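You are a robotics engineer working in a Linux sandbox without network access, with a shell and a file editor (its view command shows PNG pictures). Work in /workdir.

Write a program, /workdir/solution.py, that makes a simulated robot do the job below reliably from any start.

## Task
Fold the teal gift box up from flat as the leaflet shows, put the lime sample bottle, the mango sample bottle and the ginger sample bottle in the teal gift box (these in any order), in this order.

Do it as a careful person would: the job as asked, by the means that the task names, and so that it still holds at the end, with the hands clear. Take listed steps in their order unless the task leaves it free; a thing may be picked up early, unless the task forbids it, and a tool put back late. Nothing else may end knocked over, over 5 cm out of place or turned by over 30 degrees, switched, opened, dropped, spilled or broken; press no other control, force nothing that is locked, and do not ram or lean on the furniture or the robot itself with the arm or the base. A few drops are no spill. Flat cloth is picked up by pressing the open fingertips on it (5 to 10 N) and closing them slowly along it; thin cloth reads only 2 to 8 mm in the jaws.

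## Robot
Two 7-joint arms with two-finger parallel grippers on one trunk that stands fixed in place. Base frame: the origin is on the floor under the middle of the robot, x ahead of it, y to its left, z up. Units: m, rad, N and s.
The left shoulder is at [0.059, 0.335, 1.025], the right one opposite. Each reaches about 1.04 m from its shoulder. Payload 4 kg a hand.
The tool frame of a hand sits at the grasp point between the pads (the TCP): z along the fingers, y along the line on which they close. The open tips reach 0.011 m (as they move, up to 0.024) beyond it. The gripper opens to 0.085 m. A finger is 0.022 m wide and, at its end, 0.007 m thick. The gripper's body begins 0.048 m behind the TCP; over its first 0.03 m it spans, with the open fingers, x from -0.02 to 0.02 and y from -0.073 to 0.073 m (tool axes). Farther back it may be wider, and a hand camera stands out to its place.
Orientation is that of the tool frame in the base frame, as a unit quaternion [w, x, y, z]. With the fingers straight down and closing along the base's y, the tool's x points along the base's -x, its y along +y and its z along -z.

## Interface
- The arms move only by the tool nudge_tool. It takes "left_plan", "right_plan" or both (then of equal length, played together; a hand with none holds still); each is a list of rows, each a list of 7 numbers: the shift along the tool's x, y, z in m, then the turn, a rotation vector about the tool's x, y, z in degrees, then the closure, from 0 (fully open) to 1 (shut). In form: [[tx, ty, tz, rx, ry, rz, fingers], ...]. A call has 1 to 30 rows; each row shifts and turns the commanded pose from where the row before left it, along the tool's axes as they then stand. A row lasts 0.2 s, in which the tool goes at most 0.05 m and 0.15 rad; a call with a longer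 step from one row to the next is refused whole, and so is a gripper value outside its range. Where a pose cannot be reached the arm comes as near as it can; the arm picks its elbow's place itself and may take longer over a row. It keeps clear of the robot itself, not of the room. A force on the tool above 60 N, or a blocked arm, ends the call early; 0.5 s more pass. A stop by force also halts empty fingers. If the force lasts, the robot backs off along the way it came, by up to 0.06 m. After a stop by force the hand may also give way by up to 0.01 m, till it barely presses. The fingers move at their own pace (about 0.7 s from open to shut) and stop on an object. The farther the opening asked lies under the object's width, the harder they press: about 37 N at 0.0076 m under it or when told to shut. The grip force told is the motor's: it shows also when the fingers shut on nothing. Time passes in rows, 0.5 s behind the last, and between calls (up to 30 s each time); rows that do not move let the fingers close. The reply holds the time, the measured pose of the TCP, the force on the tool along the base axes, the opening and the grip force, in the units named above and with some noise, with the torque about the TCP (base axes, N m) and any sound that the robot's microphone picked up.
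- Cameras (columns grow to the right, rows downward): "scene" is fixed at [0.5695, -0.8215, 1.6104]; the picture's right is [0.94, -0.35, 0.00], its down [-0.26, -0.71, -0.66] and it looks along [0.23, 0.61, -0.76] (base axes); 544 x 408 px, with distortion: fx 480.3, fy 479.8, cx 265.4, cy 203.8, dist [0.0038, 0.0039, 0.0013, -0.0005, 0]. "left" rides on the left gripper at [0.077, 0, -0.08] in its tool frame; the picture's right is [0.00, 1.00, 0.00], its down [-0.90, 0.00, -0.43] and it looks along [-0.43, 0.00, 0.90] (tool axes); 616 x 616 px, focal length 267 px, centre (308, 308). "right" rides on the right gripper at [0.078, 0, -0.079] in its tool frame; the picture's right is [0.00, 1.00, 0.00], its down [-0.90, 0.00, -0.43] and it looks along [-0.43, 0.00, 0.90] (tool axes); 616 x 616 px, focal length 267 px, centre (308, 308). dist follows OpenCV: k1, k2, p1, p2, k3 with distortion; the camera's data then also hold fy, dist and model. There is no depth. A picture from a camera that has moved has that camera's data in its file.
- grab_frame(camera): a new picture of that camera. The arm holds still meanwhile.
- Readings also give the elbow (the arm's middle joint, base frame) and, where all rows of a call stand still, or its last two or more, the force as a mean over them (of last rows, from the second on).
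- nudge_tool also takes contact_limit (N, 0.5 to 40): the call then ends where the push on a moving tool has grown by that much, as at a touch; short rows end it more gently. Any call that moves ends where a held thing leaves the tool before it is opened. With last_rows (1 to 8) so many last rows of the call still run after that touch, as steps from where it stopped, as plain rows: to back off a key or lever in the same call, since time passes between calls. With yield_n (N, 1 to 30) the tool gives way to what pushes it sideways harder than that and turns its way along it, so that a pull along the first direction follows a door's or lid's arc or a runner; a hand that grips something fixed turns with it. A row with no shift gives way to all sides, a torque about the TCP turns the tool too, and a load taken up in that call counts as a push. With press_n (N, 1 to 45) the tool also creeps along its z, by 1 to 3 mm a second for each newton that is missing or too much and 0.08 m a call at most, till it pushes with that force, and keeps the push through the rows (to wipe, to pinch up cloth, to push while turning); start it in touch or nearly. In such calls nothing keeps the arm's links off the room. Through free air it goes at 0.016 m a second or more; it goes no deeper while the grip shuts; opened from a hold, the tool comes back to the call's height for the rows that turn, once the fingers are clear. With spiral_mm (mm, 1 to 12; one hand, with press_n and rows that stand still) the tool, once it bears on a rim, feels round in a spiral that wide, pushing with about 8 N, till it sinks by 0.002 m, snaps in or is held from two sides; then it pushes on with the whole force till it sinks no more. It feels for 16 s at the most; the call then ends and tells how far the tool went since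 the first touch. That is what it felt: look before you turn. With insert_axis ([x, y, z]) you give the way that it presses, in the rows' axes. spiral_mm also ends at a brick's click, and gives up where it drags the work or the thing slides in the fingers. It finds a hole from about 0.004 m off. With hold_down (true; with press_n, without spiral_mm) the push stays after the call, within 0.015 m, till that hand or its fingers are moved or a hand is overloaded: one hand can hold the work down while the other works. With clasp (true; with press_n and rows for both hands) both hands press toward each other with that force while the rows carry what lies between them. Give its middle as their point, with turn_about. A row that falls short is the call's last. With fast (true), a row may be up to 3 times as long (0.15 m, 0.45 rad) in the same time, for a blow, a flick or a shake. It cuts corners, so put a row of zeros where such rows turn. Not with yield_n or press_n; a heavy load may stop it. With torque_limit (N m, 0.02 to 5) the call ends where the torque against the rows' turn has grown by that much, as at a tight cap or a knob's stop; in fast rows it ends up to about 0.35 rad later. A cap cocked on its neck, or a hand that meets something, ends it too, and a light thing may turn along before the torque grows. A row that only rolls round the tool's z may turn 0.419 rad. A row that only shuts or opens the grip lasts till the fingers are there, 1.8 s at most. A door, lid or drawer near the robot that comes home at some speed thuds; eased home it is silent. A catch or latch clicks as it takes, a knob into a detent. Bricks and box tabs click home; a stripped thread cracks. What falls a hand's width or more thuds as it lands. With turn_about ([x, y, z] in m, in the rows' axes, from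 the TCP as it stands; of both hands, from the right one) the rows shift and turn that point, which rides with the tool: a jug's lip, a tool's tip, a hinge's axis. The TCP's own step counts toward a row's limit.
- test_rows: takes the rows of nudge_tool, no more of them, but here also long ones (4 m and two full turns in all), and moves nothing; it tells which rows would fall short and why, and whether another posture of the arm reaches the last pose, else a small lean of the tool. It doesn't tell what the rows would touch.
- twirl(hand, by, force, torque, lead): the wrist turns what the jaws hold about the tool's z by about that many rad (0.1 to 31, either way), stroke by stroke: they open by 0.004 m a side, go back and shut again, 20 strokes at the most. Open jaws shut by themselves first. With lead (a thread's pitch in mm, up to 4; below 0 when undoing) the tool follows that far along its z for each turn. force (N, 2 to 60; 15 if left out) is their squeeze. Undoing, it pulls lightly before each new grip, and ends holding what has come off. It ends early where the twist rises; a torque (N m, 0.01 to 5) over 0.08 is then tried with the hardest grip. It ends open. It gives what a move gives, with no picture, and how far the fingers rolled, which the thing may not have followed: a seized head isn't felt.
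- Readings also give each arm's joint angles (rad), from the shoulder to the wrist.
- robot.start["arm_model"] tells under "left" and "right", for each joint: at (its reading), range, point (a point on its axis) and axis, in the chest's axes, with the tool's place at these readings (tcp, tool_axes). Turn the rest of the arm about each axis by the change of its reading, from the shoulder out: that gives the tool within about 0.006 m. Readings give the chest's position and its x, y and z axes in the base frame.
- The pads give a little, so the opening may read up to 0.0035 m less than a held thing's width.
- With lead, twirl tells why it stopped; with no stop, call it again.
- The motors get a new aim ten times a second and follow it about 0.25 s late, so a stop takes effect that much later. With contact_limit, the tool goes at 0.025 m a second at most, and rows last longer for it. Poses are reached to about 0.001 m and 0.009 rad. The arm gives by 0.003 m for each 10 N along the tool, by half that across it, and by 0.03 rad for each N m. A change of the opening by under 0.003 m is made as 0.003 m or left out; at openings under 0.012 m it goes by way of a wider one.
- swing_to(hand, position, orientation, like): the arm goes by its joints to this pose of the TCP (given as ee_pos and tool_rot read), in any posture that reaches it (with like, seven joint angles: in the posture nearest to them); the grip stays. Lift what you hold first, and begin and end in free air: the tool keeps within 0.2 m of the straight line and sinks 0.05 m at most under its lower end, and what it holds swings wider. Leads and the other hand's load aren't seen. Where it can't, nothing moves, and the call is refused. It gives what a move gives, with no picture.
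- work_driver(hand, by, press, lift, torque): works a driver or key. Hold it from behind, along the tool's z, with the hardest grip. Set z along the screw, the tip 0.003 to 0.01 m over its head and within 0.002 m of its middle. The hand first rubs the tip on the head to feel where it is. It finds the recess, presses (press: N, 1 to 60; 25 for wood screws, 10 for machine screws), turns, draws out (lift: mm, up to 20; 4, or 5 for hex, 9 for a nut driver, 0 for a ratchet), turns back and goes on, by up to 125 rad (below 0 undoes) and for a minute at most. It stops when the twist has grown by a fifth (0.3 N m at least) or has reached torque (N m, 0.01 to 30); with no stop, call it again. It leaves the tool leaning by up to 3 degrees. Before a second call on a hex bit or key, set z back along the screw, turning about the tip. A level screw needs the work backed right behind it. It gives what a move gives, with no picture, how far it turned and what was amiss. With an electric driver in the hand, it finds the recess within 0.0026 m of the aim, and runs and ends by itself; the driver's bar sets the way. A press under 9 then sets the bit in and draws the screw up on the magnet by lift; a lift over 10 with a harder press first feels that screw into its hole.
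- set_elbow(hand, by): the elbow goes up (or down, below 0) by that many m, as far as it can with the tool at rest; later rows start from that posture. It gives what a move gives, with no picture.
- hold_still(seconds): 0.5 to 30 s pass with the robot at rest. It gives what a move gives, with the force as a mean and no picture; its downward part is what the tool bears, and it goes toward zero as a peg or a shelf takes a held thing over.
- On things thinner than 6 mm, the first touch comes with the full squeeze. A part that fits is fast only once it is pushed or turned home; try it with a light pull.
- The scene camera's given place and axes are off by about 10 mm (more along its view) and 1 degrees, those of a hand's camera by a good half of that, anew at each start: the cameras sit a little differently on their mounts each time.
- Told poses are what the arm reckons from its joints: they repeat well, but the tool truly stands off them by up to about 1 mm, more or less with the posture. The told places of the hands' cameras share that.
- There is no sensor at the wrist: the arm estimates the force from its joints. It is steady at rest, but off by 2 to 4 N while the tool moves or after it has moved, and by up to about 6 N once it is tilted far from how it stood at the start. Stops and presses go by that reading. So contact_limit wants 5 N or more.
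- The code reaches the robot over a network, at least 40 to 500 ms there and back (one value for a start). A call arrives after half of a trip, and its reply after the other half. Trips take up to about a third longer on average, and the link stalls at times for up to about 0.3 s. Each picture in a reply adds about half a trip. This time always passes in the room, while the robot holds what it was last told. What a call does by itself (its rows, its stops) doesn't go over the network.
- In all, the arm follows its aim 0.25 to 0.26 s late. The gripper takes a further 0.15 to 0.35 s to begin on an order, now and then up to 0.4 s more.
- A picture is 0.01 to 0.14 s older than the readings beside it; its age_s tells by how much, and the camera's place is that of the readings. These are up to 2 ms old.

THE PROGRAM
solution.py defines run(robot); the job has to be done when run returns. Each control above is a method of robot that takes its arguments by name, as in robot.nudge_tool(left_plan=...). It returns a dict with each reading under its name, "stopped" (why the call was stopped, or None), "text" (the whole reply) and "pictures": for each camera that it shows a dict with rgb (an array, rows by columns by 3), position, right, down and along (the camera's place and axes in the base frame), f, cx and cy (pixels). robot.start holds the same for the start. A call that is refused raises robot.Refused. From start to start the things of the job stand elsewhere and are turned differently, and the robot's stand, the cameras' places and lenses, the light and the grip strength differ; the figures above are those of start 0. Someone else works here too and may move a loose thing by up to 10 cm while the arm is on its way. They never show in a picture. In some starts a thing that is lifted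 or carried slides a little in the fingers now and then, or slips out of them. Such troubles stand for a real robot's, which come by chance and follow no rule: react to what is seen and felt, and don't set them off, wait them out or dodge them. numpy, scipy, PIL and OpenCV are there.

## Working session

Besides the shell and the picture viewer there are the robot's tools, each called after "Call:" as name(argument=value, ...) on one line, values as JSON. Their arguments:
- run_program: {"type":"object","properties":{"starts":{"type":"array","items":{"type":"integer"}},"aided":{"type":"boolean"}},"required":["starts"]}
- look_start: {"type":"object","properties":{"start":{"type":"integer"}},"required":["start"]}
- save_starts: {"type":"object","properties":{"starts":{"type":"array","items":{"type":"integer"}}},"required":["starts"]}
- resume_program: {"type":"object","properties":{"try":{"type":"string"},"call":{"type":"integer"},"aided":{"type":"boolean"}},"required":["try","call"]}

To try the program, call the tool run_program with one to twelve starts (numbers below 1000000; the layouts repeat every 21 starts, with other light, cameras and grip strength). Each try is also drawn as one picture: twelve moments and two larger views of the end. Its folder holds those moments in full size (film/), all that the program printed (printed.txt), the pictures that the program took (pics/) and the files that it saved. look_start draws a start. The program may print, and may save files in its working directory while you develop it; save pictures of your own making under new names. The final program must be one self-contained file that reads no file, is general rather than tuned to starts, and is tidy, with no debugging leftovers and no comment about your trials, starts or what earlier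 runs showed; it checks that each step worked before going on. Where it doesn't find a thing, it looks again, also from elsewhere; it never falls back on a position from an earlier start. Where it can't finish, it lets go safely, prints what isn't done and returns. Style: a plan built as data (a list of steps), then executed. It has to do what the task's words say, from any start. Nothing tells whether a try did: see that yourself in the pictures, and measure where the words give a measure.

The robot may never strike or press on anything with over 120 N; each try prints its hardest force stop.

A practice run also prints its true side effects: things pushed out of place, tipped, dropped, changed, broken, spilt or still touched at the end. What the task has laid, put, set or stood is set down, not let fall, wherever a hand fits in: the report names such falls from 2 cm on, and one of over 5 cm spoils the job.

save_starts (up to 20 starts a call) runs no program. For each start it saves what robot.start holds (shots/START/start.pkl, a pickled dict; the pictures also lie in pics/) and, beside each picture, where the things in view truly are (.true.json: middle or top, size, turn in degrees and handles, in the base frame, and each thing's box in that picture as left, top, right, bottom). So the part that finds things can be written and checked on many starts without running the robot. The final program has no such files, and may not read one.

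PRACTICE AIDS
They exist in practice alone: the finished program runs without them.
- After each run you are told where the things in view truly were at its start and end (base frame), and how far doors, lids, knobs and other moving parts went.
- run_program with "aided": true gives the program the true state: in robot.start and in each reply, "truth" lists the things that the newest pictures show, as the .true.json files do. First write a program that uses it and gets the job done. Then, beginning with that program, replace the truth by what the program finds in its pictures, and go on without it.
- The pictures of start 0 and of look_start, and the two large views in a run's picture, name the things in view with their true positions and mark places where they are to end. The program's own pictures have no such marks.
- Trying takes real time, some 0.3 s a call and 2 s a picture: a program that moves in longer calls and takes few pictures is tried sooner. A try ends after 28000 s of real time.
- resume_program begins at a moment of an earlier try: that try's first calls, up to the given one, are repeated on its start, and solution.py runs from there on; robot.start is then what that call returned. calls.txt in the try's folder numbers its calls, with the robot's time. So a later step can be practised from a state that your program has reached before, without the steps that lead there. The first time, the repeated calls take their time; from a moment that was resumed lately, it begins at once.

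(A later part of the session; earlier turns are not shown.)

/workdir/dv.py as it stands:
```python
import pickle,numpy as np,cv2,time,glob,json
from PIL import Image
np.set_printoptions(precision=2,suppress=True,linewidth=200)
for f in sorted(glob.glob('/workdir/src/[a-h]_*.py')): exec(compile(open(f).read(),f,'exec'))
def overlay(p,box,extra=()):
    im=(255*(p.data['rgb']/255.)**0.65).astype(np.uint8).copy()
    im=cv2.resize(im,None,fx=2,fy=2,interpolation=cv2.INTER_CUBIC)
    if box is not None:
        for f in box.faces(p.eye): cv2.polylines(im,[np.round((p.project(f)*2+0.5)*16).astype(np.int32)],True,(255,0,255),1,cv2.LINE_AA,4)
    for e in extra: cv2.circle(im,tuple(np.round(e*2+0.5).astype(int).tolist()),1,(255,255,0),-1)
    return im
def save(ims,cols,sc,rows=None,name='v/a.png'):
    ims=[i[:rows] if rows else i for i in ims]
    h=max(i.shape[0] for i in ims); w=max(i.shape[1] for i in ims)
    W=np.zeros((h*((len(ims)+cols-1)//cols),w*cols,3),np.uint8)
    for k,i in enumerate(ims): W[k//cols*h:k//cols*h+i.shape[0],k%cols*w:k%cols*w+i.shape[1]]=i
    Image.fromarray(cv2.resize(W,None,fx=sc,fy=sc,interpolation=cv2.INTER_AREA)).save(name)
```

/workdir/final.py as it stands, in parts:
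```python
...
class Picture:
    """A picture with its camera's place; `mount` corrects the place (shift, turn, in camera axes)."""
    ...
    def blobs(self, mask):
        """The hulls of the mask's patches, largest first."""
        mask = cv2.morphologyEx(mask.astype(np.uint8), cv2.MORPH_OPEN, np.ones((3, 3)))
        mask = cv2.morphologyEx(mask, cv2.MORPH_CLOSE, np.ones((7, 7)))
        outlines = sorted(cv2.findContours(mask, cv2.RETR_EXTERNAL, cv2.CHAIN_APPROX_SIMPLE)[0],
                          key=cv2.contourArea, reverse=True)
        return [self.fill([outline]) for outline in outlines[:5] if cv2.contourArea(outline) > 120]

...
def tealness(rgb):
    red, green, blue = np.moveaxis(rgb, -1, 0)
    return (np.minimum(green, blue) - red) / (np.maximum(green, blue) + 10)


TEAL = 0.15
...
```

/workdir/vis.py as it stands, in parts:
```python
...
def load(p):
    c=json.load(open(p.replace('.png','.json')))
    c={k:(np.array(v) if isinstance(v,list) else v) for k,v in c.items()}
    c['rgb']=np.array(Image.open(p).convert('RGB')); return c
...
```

```bash
cd /workdir && ./lg 210 | grep -v "press_down:70[567]" | sed -E 's/the commanded pose is now.*\|/|/' | head -125
```

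```text
13:00:36
runs/025_start0
== 49 fold up the first long wall
[53] 159 press_down:708 nu R(650,-164,735) F(-13,-2,25) w85.6  | (625,-165,723,y0,t0)
[54] 162 fold_wall:781 sw L(441,-155,868) F(-0,-0,-0) w85.1 q(1.0 0.7 0.1 1.4 0.1 0.8 -0.5)  | 
[55] 165 fold_wall:782 nu L(502,-155,718) F(0,2,-0) w0.0  | 
[56] 170 fold_wall:783 nu L(586,-159,761) F(-14,9,23) w0.0  | (634,-165,723,y0,t0) F=151 B=1 rfe=-41 lfe=-41 lT=0
[57] 175 fold_wall:784 nu L(442,-155,868) F(-1,-1,3) w0.0  | F=82 rfe=-32 lfe=-32
[58] 177 fold_wall:785 nu R(649,-166,815) F(0,0,-1) w85.1  | (631,-165,723,y0,t0) F=81
[59] 180 look:660 sw L(439,316,995) F(0,0,1) w0.0 q(0.1 0.2 0.0 1.8 -0.0 1.1 -0.0)  | 
[60] 182 look:664 sw R(581,-165,920) F(-1,1,-1) w85.1 q(0.3 0.7 0.0 1.3 -0.0 1.2 -0.3)  | 
[61] pic right look:664 | 
   .. box [ 631.3 -165.   721.5] -0.0 fit 0.972 w-=82 e--=-33 e-+=-33
== 61 turn the second long wall to the edge
[62] 189 carry_box:748 sw R(570,-165,866) F(1,1,-1) w85.1 q(0.3 0.7 -0.0 1.4 0.0 1.0 1.3)  | 
[63] 191 carry_box:749 nu R(570,-165,815) F(-0,1,-1) w40.0  | 
[64] 194 carry_box:750 nu R(570,-165,764) F(0,1,3) w40.0  | 
[65] 195 carry_box:751 nu R(569,-165,764) F(0,1,2) w2.8  | (631,-165,724,y0,t0) F=90
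[66] 202 carry_box:759 nu R(634,-164,767) F(-0,2,-1) w2.8  | (572,-164,724,y181,t2) F=88
[67] 204 carry_box:759 nu R(684,-164,765) F(-1,1,1) w2.8  | (622,-164,724,y180,t1) F=89
[68] 206 carry_box:760 nu R(684,-164,766) F(-1,2,0) w40.0  | (622,-164,723,y180,t0) F=82
[69] 208 carry_box:761 nu R(684,-165,866) F(1,0,-2) w40.0  | 
[70] 212 look:664 sw R(580,-166,919) F(1,-1,-0) w40.0 q(0.3 0.7 0.0 1.3 -0.0 1.2 -0.3)  | 
[71] pic right look:664 | 
   .. box [ 621.1 -164.3  721.5] -179.4 fit 0.766 w-=82 e--=-33 e-+=-37
[72] 215 look:664 sw R(589,-165,999) F(-1,1,-2) w40.0 q(0.3 0.6 0.0 1.1 -0.0 1.4 -0.3)  | 
[73] pic right look:664 | 
   .. box [ 621.3 -164.5  721.5] -179.4 fit 0.783 w-=82 e--=-34 e-+=-33
[74] 217 look:664 sw R(588,-165,999) F(-1,1,-2) w40.0 q(0.3 0.6 0.0 1.1 -0.0 1.4 -0.3)  | 
[75] pic right look:664 | 
   .. box [ 621.4 -164.5  721.5] -179.4 fit 0.778 w-=82 e--=-35 e-+=-34
[76] 218 look:664 sw R(588,-165,999) F(-1,1,-2) w40.0 q(0.3 0.6 0.0 1.1 -0.0 1.4 -0.3)  | 
[77] pic right look:664 | 
   .. box [ 621.3 -164.5  721.5] -179.4 fit 0.778 w-=82 e--=-35 e-+=-34
[78] 220 look:664 sw R(588,-165,999) F(-1,1,-2) w40.0 q(0.3 0.6 0.0 1.1 -0.0 1.4 -0.3)  | 
[79] pic right look:664 | 
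   .. box [ 621.3 -164.5  721.5] -179.4 fit 0.778 w-=82 e--=-35 e-+=-34
   >> turn the second long wall to the edge: the box does not look as it should
== 79 fold up the second long wall
[83] 230 press_down:708 nu R(648,-164,735) F(-9,-2,24) w85.6  | F=81
[84] 234 fold_wall:781 sw L(440,-156,868) F(2,2,1) w0.0 q(1.0 0.7 0.1 1.4 0.1 0.8 -0.5)  | (623,-164,723,y180,t0)
[85] 236 fold_wall:782 nu L(500,-156,718) F(1,3,1) w0.0  | 
[86] 242 fold_wall:783 nu L(585,-159,761) F(-15,7,24) w0.0  | (632,-165,723,y181,t0) B=152 rfe=-30 rbe=-44 lfe=-30 lbe=-44 rT=0
[87] 247 fold_wall:784 nu L(441,-156,867) F(0,-1,-1) w0.0  | B=82 rbe=-33 lbe=-33
[88] 248 fold_wall:785 nu R(647,-165,757) F(1,1,-1) w85.1 stopped in row 3 (right hand): the held thing left the tool;  | (629,-165,723,y181,t0)
[89] 250 fold_wall:785 nu R(648,-164,834) F(0,0,-0) w85.1  | 
[90] 253 look:660 sw L(439,315,994) F(0,-2,2) w0.0 q(0.0 0.2 0.0 1.8 0.0 1.1 -0.0)  | 
[91] 255 look:664 sw R(580,-165,919) F(2,0,-0) w85.1 q(0.3 0.7 0.0 1.3 -0.0 1.1 -0.3)  | 
[92] pic right look:664 | 
   .. box [ 629.1 -164.3  721.5] -179.3 fit 0.777 w-=81 e--=-32 e-+=-32 w+=83 e+-=-33 e++=-33
[93] 258 look:664 sw R(593,-165,999) F(-1,-0,-2) w85.1 q(0.3 0.6 0.0 1.1 -0.0 1.4 -0.3)  | 
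[94] pic right look:664 | 
   .. box [ 629.2 -164.5  721.5] -179.3 fit 0.951 w-=82 e--=14 e-+=17 w+=83 e+-=-33 e++=-33
== 94 turn the first end over the edge
[95] 264 carry_box:748 sw R(568,-166,866) F(0,0,0) w85.1 q(0.3 0.7 -0.0 1.4 0.0 1.0 1.3)  | 
[96] 266 carry_box:749 nu R(567,-165,814) F(1,-1,2) w40.0  | 
[97] 269 carry_box:750 nu R(568,-165,764) F(1,0,0) w40.0  | 
[98] 271 carry_box:751 nu R(568,-165,764) F(1,0,1) w2.8  | (629,-164,724,y181,t0) B=90
[99] 273 carry_box:759 nu R(557,-196,766) F(2,1,-2) w2.8  | (611,-165,724,y210,t1) B=89
[100] 275 carry_box:760 nu R(557,-196,766) F(1,1,-1) w40.0  | (611,-164,723,y210,t0) B=82
[101] 277 carry_box:761 nu R(557,-196,866) F(1,1,-1) w40.0  | 
[102] 282 look:664 sw R(574,-187,919) F(0,2,-2) w40.0 q(0.3 0.6 -0.0 1.4 -0.0 1.1 0.3)  | 
[103] pic right look:664 | 
   .. box [ 610.4 -164.1  721.5] -149.4 fit 0.96 w-=81 e--=27 e-+=32 w+=83 e+-=-32 e++=-34
== 103 fold in the first end's ears
[107] 292 press_down:708 nu R(630,-196,741) F(-9,-5,29) w69.2  | 
[108] 297 fold_ears:812 sw L(464,-112,913) F(2,-0,1) w0.0 q(0.7 0.6 -0.1 1.6 -0.1 0.7 -1.3)  | (612,-164,723,y210,t0)
[109] 302 fold_ears:813 nu L(529,-115,762) F(1,2,0) w0.0  | (612,-164,723,y211,t0) B=80 rbe=172 l(673,194,768,t0) m(769,238,768,t0)
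[110] 304 fold_ears:814 nu L(504,-56,812) F(-0,1,1) w0.0  | rbe=90 lbe=-32
[111] 309 fold_ears:813 nu L(606,-69,763) F(0,1,-0) w0.0  | F=80 rfe=167
[112] 311 fold_ears:814 nu L(567,-17,812) F(-1,-2,-1) w0.0  | rfe=86
[113] 313 fold_ears:815 nu L(566,-17,913) F(2,1,-0) w0.0  | 
[114] 314 fold_ears:816 nu R(628,-195,765) F(0,2,1) w66.0 stopped in row 3 (right hand): the held thing left the tool;  | (612,-164,723,y210,t0)
[115] 316 fold_ears:816 nu R(630,-196,841) F(-2,1,-2) w66.0  | 
[116] 320 look:660 sw L(440,316,995) F(-1,1,1) w0.0 q(0.0 0.2 -0.0 1.8 0.0 1.1 -0.0)  | 
[117] 322 look:664 sw R(573,-186,919) F(-1,-0,-0) w66.0 q(0.3 0.6 -0.0 1.4 0.0 1.1 0.3)  | 
[118] pic right look:664 | 
   .. box [ 612.2 -163.2  721.5] -149.3 fit 0.971 w-=80 e--=86 e-+=37 w+=81 e+-=92 e++=-33
   .. ('ear', -1, -1) 86.0
   .. ('ear', 1, -1) 90.0
== 118 roll the first end over its ears and lock it
[122] 330 press_down:708 nu R(631,-194,741) F(-11,-2,30) w69.2  | (613,-163,723,y211,t0)
[123] 334 close_end:845 sw L(481,57,896) F(0,1,0) w0.0 q(0.3 0.5 -0.2 1.9 -0.2 0.5 -0.9)  | 
[124] 337 close_end:846 nu L(499,28,715) F(-0,1,-1) w0.0  | rO=1
[125] 342 close_end:847 nu L(544,-48,827) F(0,2,0) w0.0  | (614,-163,723,y211,t0) rfe=88 rO=85 rT=6 rI=5 g(792,-437,768,t0)
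[126] 343 close_end:849 nu L(536,-35,815) F(0,2,0) w35.7  | rfe=89 rO=86 rT=4 rI=4
[127] 347 close_end:850 nu L(558,-71,790) F(0,-1,5) w36.3  | rfe=101 rbe=100 rO=92 rT=70 rI=13
[128] 352 close_end:851 nu L(559,-73,755) F(0,-3,1) w25.3 stopped in row 18 (left hand): the held thing left the tool;  | F=82 B=82 rfe=89 rbe=89 rO=89 rT=57 rI=105
[129] 354 close_end:853 nu L(556,-69,754) F(3,-4,2) w9.2  | rfe=90 rbe=90 rO=90 rT=61 rI=118
[130] 355 close_end:854 nu L(556,-69,754) F(3,-4,2) w9.2  | F=83 B=83
[131] 356 close_end:856 nu L(556,-68,758) F(1,1,1) w35.2  | rfe=89 rbe=89 rO=89 rT=57 rI=106
[132] 358 close_end:857 nu L(556,-67,819) F(1,-0,1) w35.2  | F=82 B=82 rfe=86 rbe=87 rO=51 rT=35 rI=65
[133] 360 close_end:860 nu L(557,-70,800) F(2,1,4) w0.0  | (615,-163,723,y211,t0) rO=50 rT=41 rI=78
[134] 363 close_end:861 nu L(561,-77,797) F(0,-2,25) w0.0  | (615,-162,723,y211,t0) F=84 B=84 rfe=100 rbe=99 rO=59 rI=79
[135] 365 close_end:862 nu L(559,-73,898) F(2,-1,-1) w0.0  | F=82 B=82 rfe=86 rbe=89 rT=35 rI=65 lT=-0
[136] 366 close_end:863 nu R(630,-194,765) F(-1,2,-0) w75.9 stopped in row 3 (right hand): the held thing left the tool;  | (615,-163,723,y211,t0)
[137] 368 close_end:863 nu R(632,-194,841) F(-0,1,-0) w66.0  | rO=50
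[138] 372 look:660 sw L(440,316,995) F(2,0,0) w0.0 q(0.0 0.2 0.0 1.8 -0.0 1.1 -0.0)  | 
[139] 374 look:664 sw R(575,-185,920) F(-1,1,-0) w66.0 q(0.3 0.6 0.0 1.4 0.0 1.1 0.3)  | 
[140] pic right look:664 | 
   .. box [ 614.1 -163.2  721.5] -149.2 fit 0.965 w-=82 e--=77 e-+=44 w+=84 e+-=86 e++=-34 o-=48 r-=43 i-=58
[144] 383 press_down:708 nu R(633,-194,741) F(-13,-4,29) w69.7  | 
[145] 386 close_end:845 sw L(482,57,896) F(-1,-1,0) w0.0 q(0.3 0.5 -0.2 1.9 -0.2 0.5 -0.8)  | 
[146] 390 close_end:846 nu L(500,28,715) F(1,2,-0) w0.0  | (615,-162,723,y211,t0)
[147] 395 close_end:847 nu L(546,-48,827) F(2,0,1) w0.0  | (616,-162,723,y211,t0)
[148] 397 close_end:849 nu L(538,-36,815) F(-1,-0,1) w36.1  | 
[149] 401 close_end:850 nu L(559,-70,789) F(-0,2,7) w38.9  | F=85 B=85 rfe=112 rbe=109 rO=73 rT=49 rI=67
[150] 406 close_end:851 nu L(571,-89,788) F(-0,-0,6) w23.2 stops so far: 1 stopped in row 18 (left hand): the arm was blocked;  | F=91 B=82 rfe=120 rbe=90 rO=81 rT=38 rI=79
   >> roll the first end over its ears and lock it: the left arm was stopped: stopped in row 18 (left hand): the arm was blocked; 
[151] 408 let_go:980 nu L(572,-90,790) F(0,-1,4) w43.9 stops so far: 1 | F=86 rfe=100 rbe=86 rO=74 rT=40 rI=80
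[152] 410 let_go:981 nu L(571,-88,916) F(0,1,0) w42.8 stops so far: 1 | F=82 rfe=86 rI=65
[153] 412 let_go:980 nu R(636,-193,732) F(-4,-0,17) w88.1 stops so far: 1 | 
[154] 413 let_go:981 nu R(632,-194,773) F(0,1,-3) w85.1 stops so far: 1 stopped in row 3 (right hand): the held thing left the tool;  | rT=35
[155] 415 let_go:981 nu R(635,-193,862) F(2,-0,-2) w85.1 stops so far: 1 | rO=51
[159] 424 press_down:708 nu R(634,-195,741) F(-12,-4,29) w68.8 stops so far: 1 | (617,-162,723,y211,t0)
[160] 427 close_end:845 sw L(483,57,896) F(-0,-2,-0) w42.8 q(0.3 0.5 -0.2 1.9 -0.2 0.5 -0.8) stops so far: 1 | 
[161] 430 close_end:846 nu L(500,27,715) F(-2,1,-0) w0.0 stops so far: 1 | m(770,238,768,t0)
[162] 435 close_end:847 nu L(546,-49,827) F(-2,1,1) w0.0 stops so far: 1 | (618,-161,723,y211,t0) l(674,194,768,t0)
[163] 437 close_end:849 nu L(538,-36,816) F(0,1,0) w36.1 stops so far: 1 | 
[164] 441 close_end:850 nu L(559,-70,790) F(-0,4,7) w38.9 stops so far: 1 | F=85 B=84 rfe=112 rbe=102 rO=73 rT=49 rI=66
[165] 446 close_end:851 nu L(570,-90,784) F(6,-11,31) w27.6 stops so far: 1 | F=92 B=82 rfe=118 rbe=90 rO=85 rT=29 rI=91
[166] 448 close_end:853 nu L(570,-88,789) F(-0,-2,4) w0.0 stops so far: 2 stopped in row 1 (left hand): the arm was blocked;  | rfe=108 rbe=87 rO=80 rT=36 rI=88
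   >> roll the first end over its ears and lock it: the left arm was stopped: stopped in row 1 (left hand): the arm was blocked; 
[167] 450 let_go:980 nu L(569,-87,789) F(0,-3,3) w20.7 stops so far: 2 | (618,-160,723,y211,t0) F=82 rfe=88 rbe=88 rO=79 rT=37
[168] 453 let_go:981 nu L(569,-87,917) F(-0,-2,1) w20.0 stops so far: 2 | rfe=86 rbe=87 rI=65
```

```bash
cd /workdir && for r in 015 016 017 018 019; do echo "#### $r"; sed -E 's/q\[[^]]*\]//; s/\(6[0-9]+,-1[0-9]+,72[0-9] y-?[0-9]+ t[0-9]\)//; s/ (F|B|[rl][fb]e)=-?[0-9]+//g' runs/${r}_start0/log.txt | grep -v "pic " | grep -E "r(75|90)|\(-[0-9]|shut|open|up:|tuck|still|roll|press[0-9]" | cut -c1-170 | tail -17; done; grep -E "fold|1[5-8][05]:|press" runs/013_start0/log.txt | sed -E 's/q\[[^]]*\]//' | head -16 | cut -c1-170
```

```text
#### 015
[2] 96.6 swing: L e(-0.4,-0.4,0.2;0.2) F[1.3, 2.8, 1.6] w0.0   |  
[3] 100.5 topinch: R e(-0.0,0.1,-0.0;0.3) F[1.3, 1.3, -0.8] w40.5   |  
[6] 106.0 open: R e(0.3,0.1,0.4;0.2) F[-1.5, 1.1, 0.2] w40.0   |  
[7] 107.7 up: R e(0.2,0.5,1.4;0.2) F[0.1, 1.1, -3.8] w40.0   |  
[8] 111.9 tohold: R e(-0.7,0.1,-0.0;0.5) F[0.8, -1.0, -0.7] w85.1   |  
[10] 116.5 swing: L e(-0.2,0.1,0.0;0.3) F[-1.5, 0.0, 1.1] w0.0   |  
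[11] 118.4 toear: L e(-1.0,0.0,0.0;0.3) F[1.6, -0.9, 1.4] w0.0   |  
[12] 120.3 ear0: L e(-0.9,0.1,0.3;0.3) F[-0.9, -1.8, 1.0] w0.0   |  
[13] 122.5 ear90: L e(-0.3,0.3,0.5;0.3) F[-0.8, 2.2, 0.8] w0.0   |  
[14] 124.1 ear135: L e(-0.3,0.9,0.3;0.3) F[-0.2, 0.8, 2.9] w0.0   |  
[15] 125.4 ear: L e(-0.7,-0.0,-0.4;0.2) F[1.5, 1.3, -0.5] w0.0   |  
[16] 126.6 ear+: L e(-0.9,0.4,0.0;0.2) F[0.0, 2.6, 2.2] w0.0   |  
[20] 137.8 ear90: L e(-0.0,0.4,0.0;0.1) F[-0.7, 1.0, 0.1] w0.0   |  
#### 016
[2] 149.7 out: L e(-0.7,-0.6,0.1;0.4) F[-0.4, 2.0, -1.7] w0.0   |  rO=2 rT=1 rI=1 
[3] 151.8 l30: L e(-0.8,0.0,0.3;0.2) F[-0.9, 0.0, -4.2] w0.0   |  rO=27 rT=8 rI=6 
[4] 154.0 l60: L e(-0.6,0.6,-0.2;0.3) F[1.3, 1.3, -0.3] w0.0   |  rO=54 rT=7 rI=6 
[6] 156.4 l80: L e(-0.1,0.6,0.0;0.3) F[-1.0, 1.5, 1.6] w0.0   |  rO=75 rT=6 rI=5 
[7] 157.8 l90: L e(-0.7,1.0,0.1;0.3) F[-0.2, 0.7, -0.6] w0.0   |  rO=85 rT=5 rI=4 
[9] 160.1 open: L e(-0.5,0.0,0.4;0.1) F[0.5, 1.8, -1.6] w36.1   |  rO=87 rT=4 rI=4 
[10] 161.6 r15: L e(-0.6,0.5,-0.2;0.2) F[-1.5, 4.8, 0.9] w35.7   |  rO=90 rT=8 rI=6 
[11] 163.1 r30: L e(-0.3,0.2,1.0;0.1) F[-1.0, 3.0, 2.4] w36.1   |  rO=93 rT=14 rI=12 
[12] 164.6 r45: L e(-0.4,0.5,1.7;0.2) F[2.0, 2.2, 4.1] w36.1   |  rO=93 rT=29 rI=13 
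[15] 167.8 r75: L e(0.4,-0.5,3.1;0.3) F[1.4, 1.2, 5.7] w36.3   |  rO=92 rT=58 rI=13 
[16] 169.1 r90: L e(0.8,-1.0,2.6;0.6) F[0.3, -0.8, 5.3] w36.3   |  rO=91 rT=71 rI=12 
#### 017
[2] 172.5 (-31, 40, 20, 36): L e(-0.2,-0.6,1.9;0.3) F[-0.9, -1.0, 4.8] w36.3   |  rO=91 rT=75 rI=32 
[3] 174.0 (-31, 30, 15, 36): L e(-0.4,0.2,1.0;0.3) F[1.6, 0.0, 3.6] w36.3   |  rO=91 rT=76 rI=51 
[5] 176.5 (-30, 24, 10, 32): L e(-0.7,-0.3,-0.8;0.7) F[1.4, 0.0, 5.2] w32.4   |  rO=89 rT=85 rI=54 
[6] 178.1 (-24, 21, 5, 26): L e(-1.0,0.7,-1.8;0.5) F[1.0, -1.2, 1.7] w26.9   |  rO=88 rT=90 rI=60 
[8] 180.3 (-17, 19, 0, 20): L e(-0.3,-0.2,-1.6;0.4) F[2.1, -2.3, 2.9] w20.0   |  rO=89 rT=91 rI=71 
[9] 182.0 (-11, 18, 0, 15): L e(1.3,-2.2,-0.4;0.7) F[4.4, -6.6, 0.5] w17.9   |  rO=88 rT=85 rI=80 
[11] 184.9 shut: L e(-0.2,0.6,-0.7;0.6) F[2.1, -2.1, -0.4] w9.7  stopped in row 3 (left hand): the held thing left the tool; the commanded pose is now the measured one | 
[12] 186.4 shut: L e(-0.2,0.6,-0.7;0.2) F[-0.6, 0.0, -0.5] w9.7   |  rO=90 rT=80 rI=100 
[14] 188.8 open: L e(-0.1,0.1,0.5;0.1) F[1.1, -0.1, 0.6] w35.2  heard: click, click |  rO=90 rT=80 rI=99 
[15] 190.1 up: L e(-0.2,0.4,0.6;0.1) F[-1.4, -0.1, 1.7] w35.2   |  rO=90 rT=80 rI=99 
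#### 018
[9] 216.0 turn: R e(-0.1,0.6,0.8;0.1) F[-3.1, -0.5, 0.6] w2.8   |  rO=90 rT=80 rI=98 
[10] 217.6 open: R e(-0.5,0.6,0.4;0.1) F[-2.3, -0.6, 0.3] w40.0   |  rO=90 rT=80 rI=98 
[11] 219.1 up: R e(-0.7,0.1,0.5;0.1) F[0.9, 1.5, -1.9] w40.0   |  rO=90 rT=80 rI=98 
[13] 224.0 tohold: R e(-0.2,0.5,0.7;0.3) F[1.9, 0.4, -1.2] w85.1   |  rO=90 rT=80 rI=98 
[15] 229.2 swing: L e(-0.0,0.4,0.2;0.3) F[0.6, 0.4, 1.9] w0.0   |  rO=89 rT=95 rI=84 
[18] 240.7 ear: L e(-0.5,0.7,-0.2;0.2) F[-2.3, -0.5, 1.2] w0.0   |  rO=89 rT=95 rI=84 
[19] 242.8 back: L e(-0.4,1.6,0.1;0.1) F[-0.1, -0.1, -0.7] w0.0   |  rO=89 rT=95 rI=84 
[20] 246.1 out: L e(-0.0,0.7,-0.1;0.2) F[0.7, 2.3, -0.3] w0.0   |  rO=89 rT=95 rI=84 lO=2 
[21] 250.6 lift: L e(-0.6,1.4,-0.2;0.3) F[-0.7, 2.9, -1.6] w0.0   |  rO=89 rT=95 rI=84 lO=84 lT=6 lI=5 
[22] 252.3 open: L e(-0.5,1.4,-0.4;0.3) F[0.1, 1.3, -2.5] w35.7   |  rO=89 rT=95 rI=84 lO=86 lT=4 lI=4 
[23] 257.0 roll: L e(0.8,0.2,1.9;0.7) F[1.4, 2.2, 6.1] w36.3   |  rO=89 rT=95 rI=84 lO=90 lT=100 lI=21 
[24] 259.9 tuck: L e(1.4,-1.3,2.2;0.7) F[3.2, 1.5, -1.1] w20.5  stopped in row 6 (left hand): the held thing left the tool; the commanded pose is now the measured one |  
[25] 261.0 tuck: L e(2.2,-3.1,3.3;0.5) F[4.5, -3.4, 2.3] w20.5   |  rO=89 rT=95 rI=84 lO=89 lT=98 lI=60 
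[26] 262.5 shut: L e(2.0,-3.0,3.7;1.1) F[1.3, -1.9, 4.3] w17.9   |  rO=89 rT=95 rI=84 lO=89 lT=91 lI=70 
[27] 264.1 open: L e(-0.4,-0.4,0.9;0.2) F[2.4, -0.3, 3.6] w36.1   |  rO=89 rT=95 rI=84 lO=88 lT=90 lI=60 
[28] 265.6 up: L e(-0.0,0.5,-0.2;0.2) F[-1.0, -0.1, 2.6] w35.7   |  rO=89 rT=95 rI=84 lO=52 lT=56 lI=35 
[31] 270.8 unhold: R e(-1.1,-4.4,-16.2;2.3) F[-1.2, 1.0, -1.2] w85.1   |  rO=89 rT=95 lO=51 lT=56 lI=35 
#### 019
[2] 259.4 (-32, 20, 8, 36): L e(0.3,-0.6,0.1;0.3) F[0.1, 0.0, 3.8] w36.3   |  rO=89 rT=95 rI=84 lO=90 lT=100 lI=36 
[3] 260.9 (-33, 12, 3, 36): L e(-0.4,0.3,-1.1;0.5) F[-0.6, -0.8, 4.4] w36.1   |  rO=89 rT=95 rI=84 lO=90 lT=100 lI=45 
[4] 262.2 (-33, 7, 0, 36): L e(0.0,1.6,-2.0;0.7) F[-1.2, 1.0, 4.8] w36.3   |  rO=89 rT=95 rI=84 lO=90 lT=99 lI=50 
[5] 264.0 (-26, 7, 0, 29): L e(-0.3,0.1,-2.3;0.5) F[0.8, -1.5, 0.6] w29.7   |  rO=89 rT=95 rI=84 lO=90 lT=99 lI=57 
[6] 265.3 (-20, 7, 0, 24): L e(1.1,-2.2,-1.6;0.2) F[3.8, -5.1, 2.1] w25.3   |  rO=89 rT=95 rI=84 lO=89 lT=95 lI=64 
[8] 267.6 shut: L e(0.3,-0.2,0.9;0.3) F[3.7, -3.1, 3.3] w9.2   |  rO=89 rT=95 rI=84 lO=90 lT=70 lI=110 
[9] 269.5 still: L e(0.4,-0.1,0.9;0.3) F[3.4, -3.2, 3.2] w9.2  R e(0.0,1.1,-0.2;0.1) F[-4.0, 0.6, 24.5] w86.0 q[0.2 1.0 -0.1 1.3 0.2 0.8 0.1]  |  rO=89 rT=95 rI=84 lO=90 
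[11] 271.7 open: L e(-0.7,1.3,-2.7;0.8) F[-1.0, -1.1, -0.2] w35.2   |  rO=89 rT=95 rI=84 lO=90 lT=77 lI=102 
[12] 273.2 up: L e(-0.3,0.8,-2.4;0.8) F[2.3, 2.6, -0.4] w35.2   |  rO=89 rT=95 rI=84 lO=90 lT=77 lI=102 
[6] 21.8 press: R e(0.3,0.2,-6.0;0.4) F[-8.7, -1.1, 23.9] w85.6  | (622,-165,723 y0 t0) 
[8] 31.3 fold: L e(-5.1,-3.7,3.4;0.6) F[-7.3, 1.6, -0.1] w0.0  | (627,-166,723 y1 t0) F=129 B=1 
[9] 32.4 150: L e(-5.0,-4.4,5.9;0.5) F[-7.5, 0.8, 6.1] w0.0  | (627,-166,723 y1 t0) F=135 B=1 rfe=-1 lfe=-1 
[10] 33.5 160: L e(-5.6,-5.4,9.6;0.6) F[-10.7, 2.4, 9.7] w0.0  | (627,-166,723 y1 t0) F=140 B=1 rfe=-9 lfe=-9 
[11] 34.6 170: L e(-6.2,-6.8,13.6;0.8) F[-10.2, 3.6, 14.6] w0.0  | (627,-166,723 y1 t0) F=145 B=1 rfe=-22 lfe=-22 
[12] 35.7 180: L e(-5.8,-8.7,17.5;1.3) F[-11.8, 2.4, 18.3] w0.0  | (627,-166,723 y1 t0) F=150 B=1 rfe=-38 lfe=-38 
[13] 36.8 185: L e(-3.5,-9.7,15.8;1.3) F[-5.1, -1.2, 13.6] w0.0  | (627,-166,723 y1 t0) F=159 B=1 rfe=-71 lfe=-71 
[25] 67.8 press: R e(1.9,1.0,-5.7;0.7) F[-8.3, -0.9, 24.7] w85.6  | (624,-166,723 y180 t0) F=87 B=1 rfe=-34 lfe=-34 
[27] 74.4 fold: L e(-2.9,-3.6,3.3;0.3) F[-5.1, 2.3, 1.3] w0.0  | (630,-167,723 y181 t0) F=87 B=130 rfe=-34 lfe=-34 
[28] 75.5 150: L e(-3.0,-3.9,5.8;0.5) F[-6.1, 2.5, 5.1] w0.0  | (630,-167,723 y181 t0) F=87 B=136 rfe=-34 rbe=-2 lfe=-34 lbe=-2 
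[29] 76.6 160: L e(-4.4,-5.0,9.4;0.7) F[-9.3, 2.9, 10.4] w0.0  | (630,-167,723 y181 t0) F=87 B=140 rfe=-34 rbe=-11 lfe=-34 lbe=-11 
[30] 77.8 170: L e(-4.7,-6.5,13.2;0.9) F[-13.2, 4.1, 13.6] w0.0  | (630,-167,723 y181 t0) F=87 B=146 rfe=-34 rbe=-23 lfe=-34 lbe=-23 
[31] 78.9 180: L e(-4.2,-8.5,17.2;1.5) F[-10.3, 2.8, 17.8] w0.0  | (630,-167,723 y181 t0) F=87 B=151 rfe=-34 rbe=-41 lfe=-34 lbe=-41 
[32] 80.0 185: L e(-1.9,-9.2,15.3;1.5) F[-5.1, 0.3, 16.3] w0.0  | (630,-167,723 y181 t0) F=87 B=160 rfe=-34 rbe=-73 lfe=-34 lbe=-73 
```

```bash
cd /workdir && cat > t2.py <<'E'
from dv import *
S=pickle.load(open('runs/025_start0/shots.pkl','rb')); st=pickle.load(open('runs/025_start0/states.pkl','rb'))
ims=[]
for n,c,p,T in S:
    if n in(61,71,92,103,118,140):
        p=Picture(p,st[0][2]['mounts'][1]); im=overlay(p,None)
        b=p.blobs(tealness(p.rgb)>TEAL)
        for x in b: cv2.drawContours(im,[c*2 for c in cv2.findContours(x,0,2)[0]],-1,(255,255,0))
        ims.append(im)
save(ims,3,0.42,800)
E
python3 t2.py
```

```text
(no output)
```

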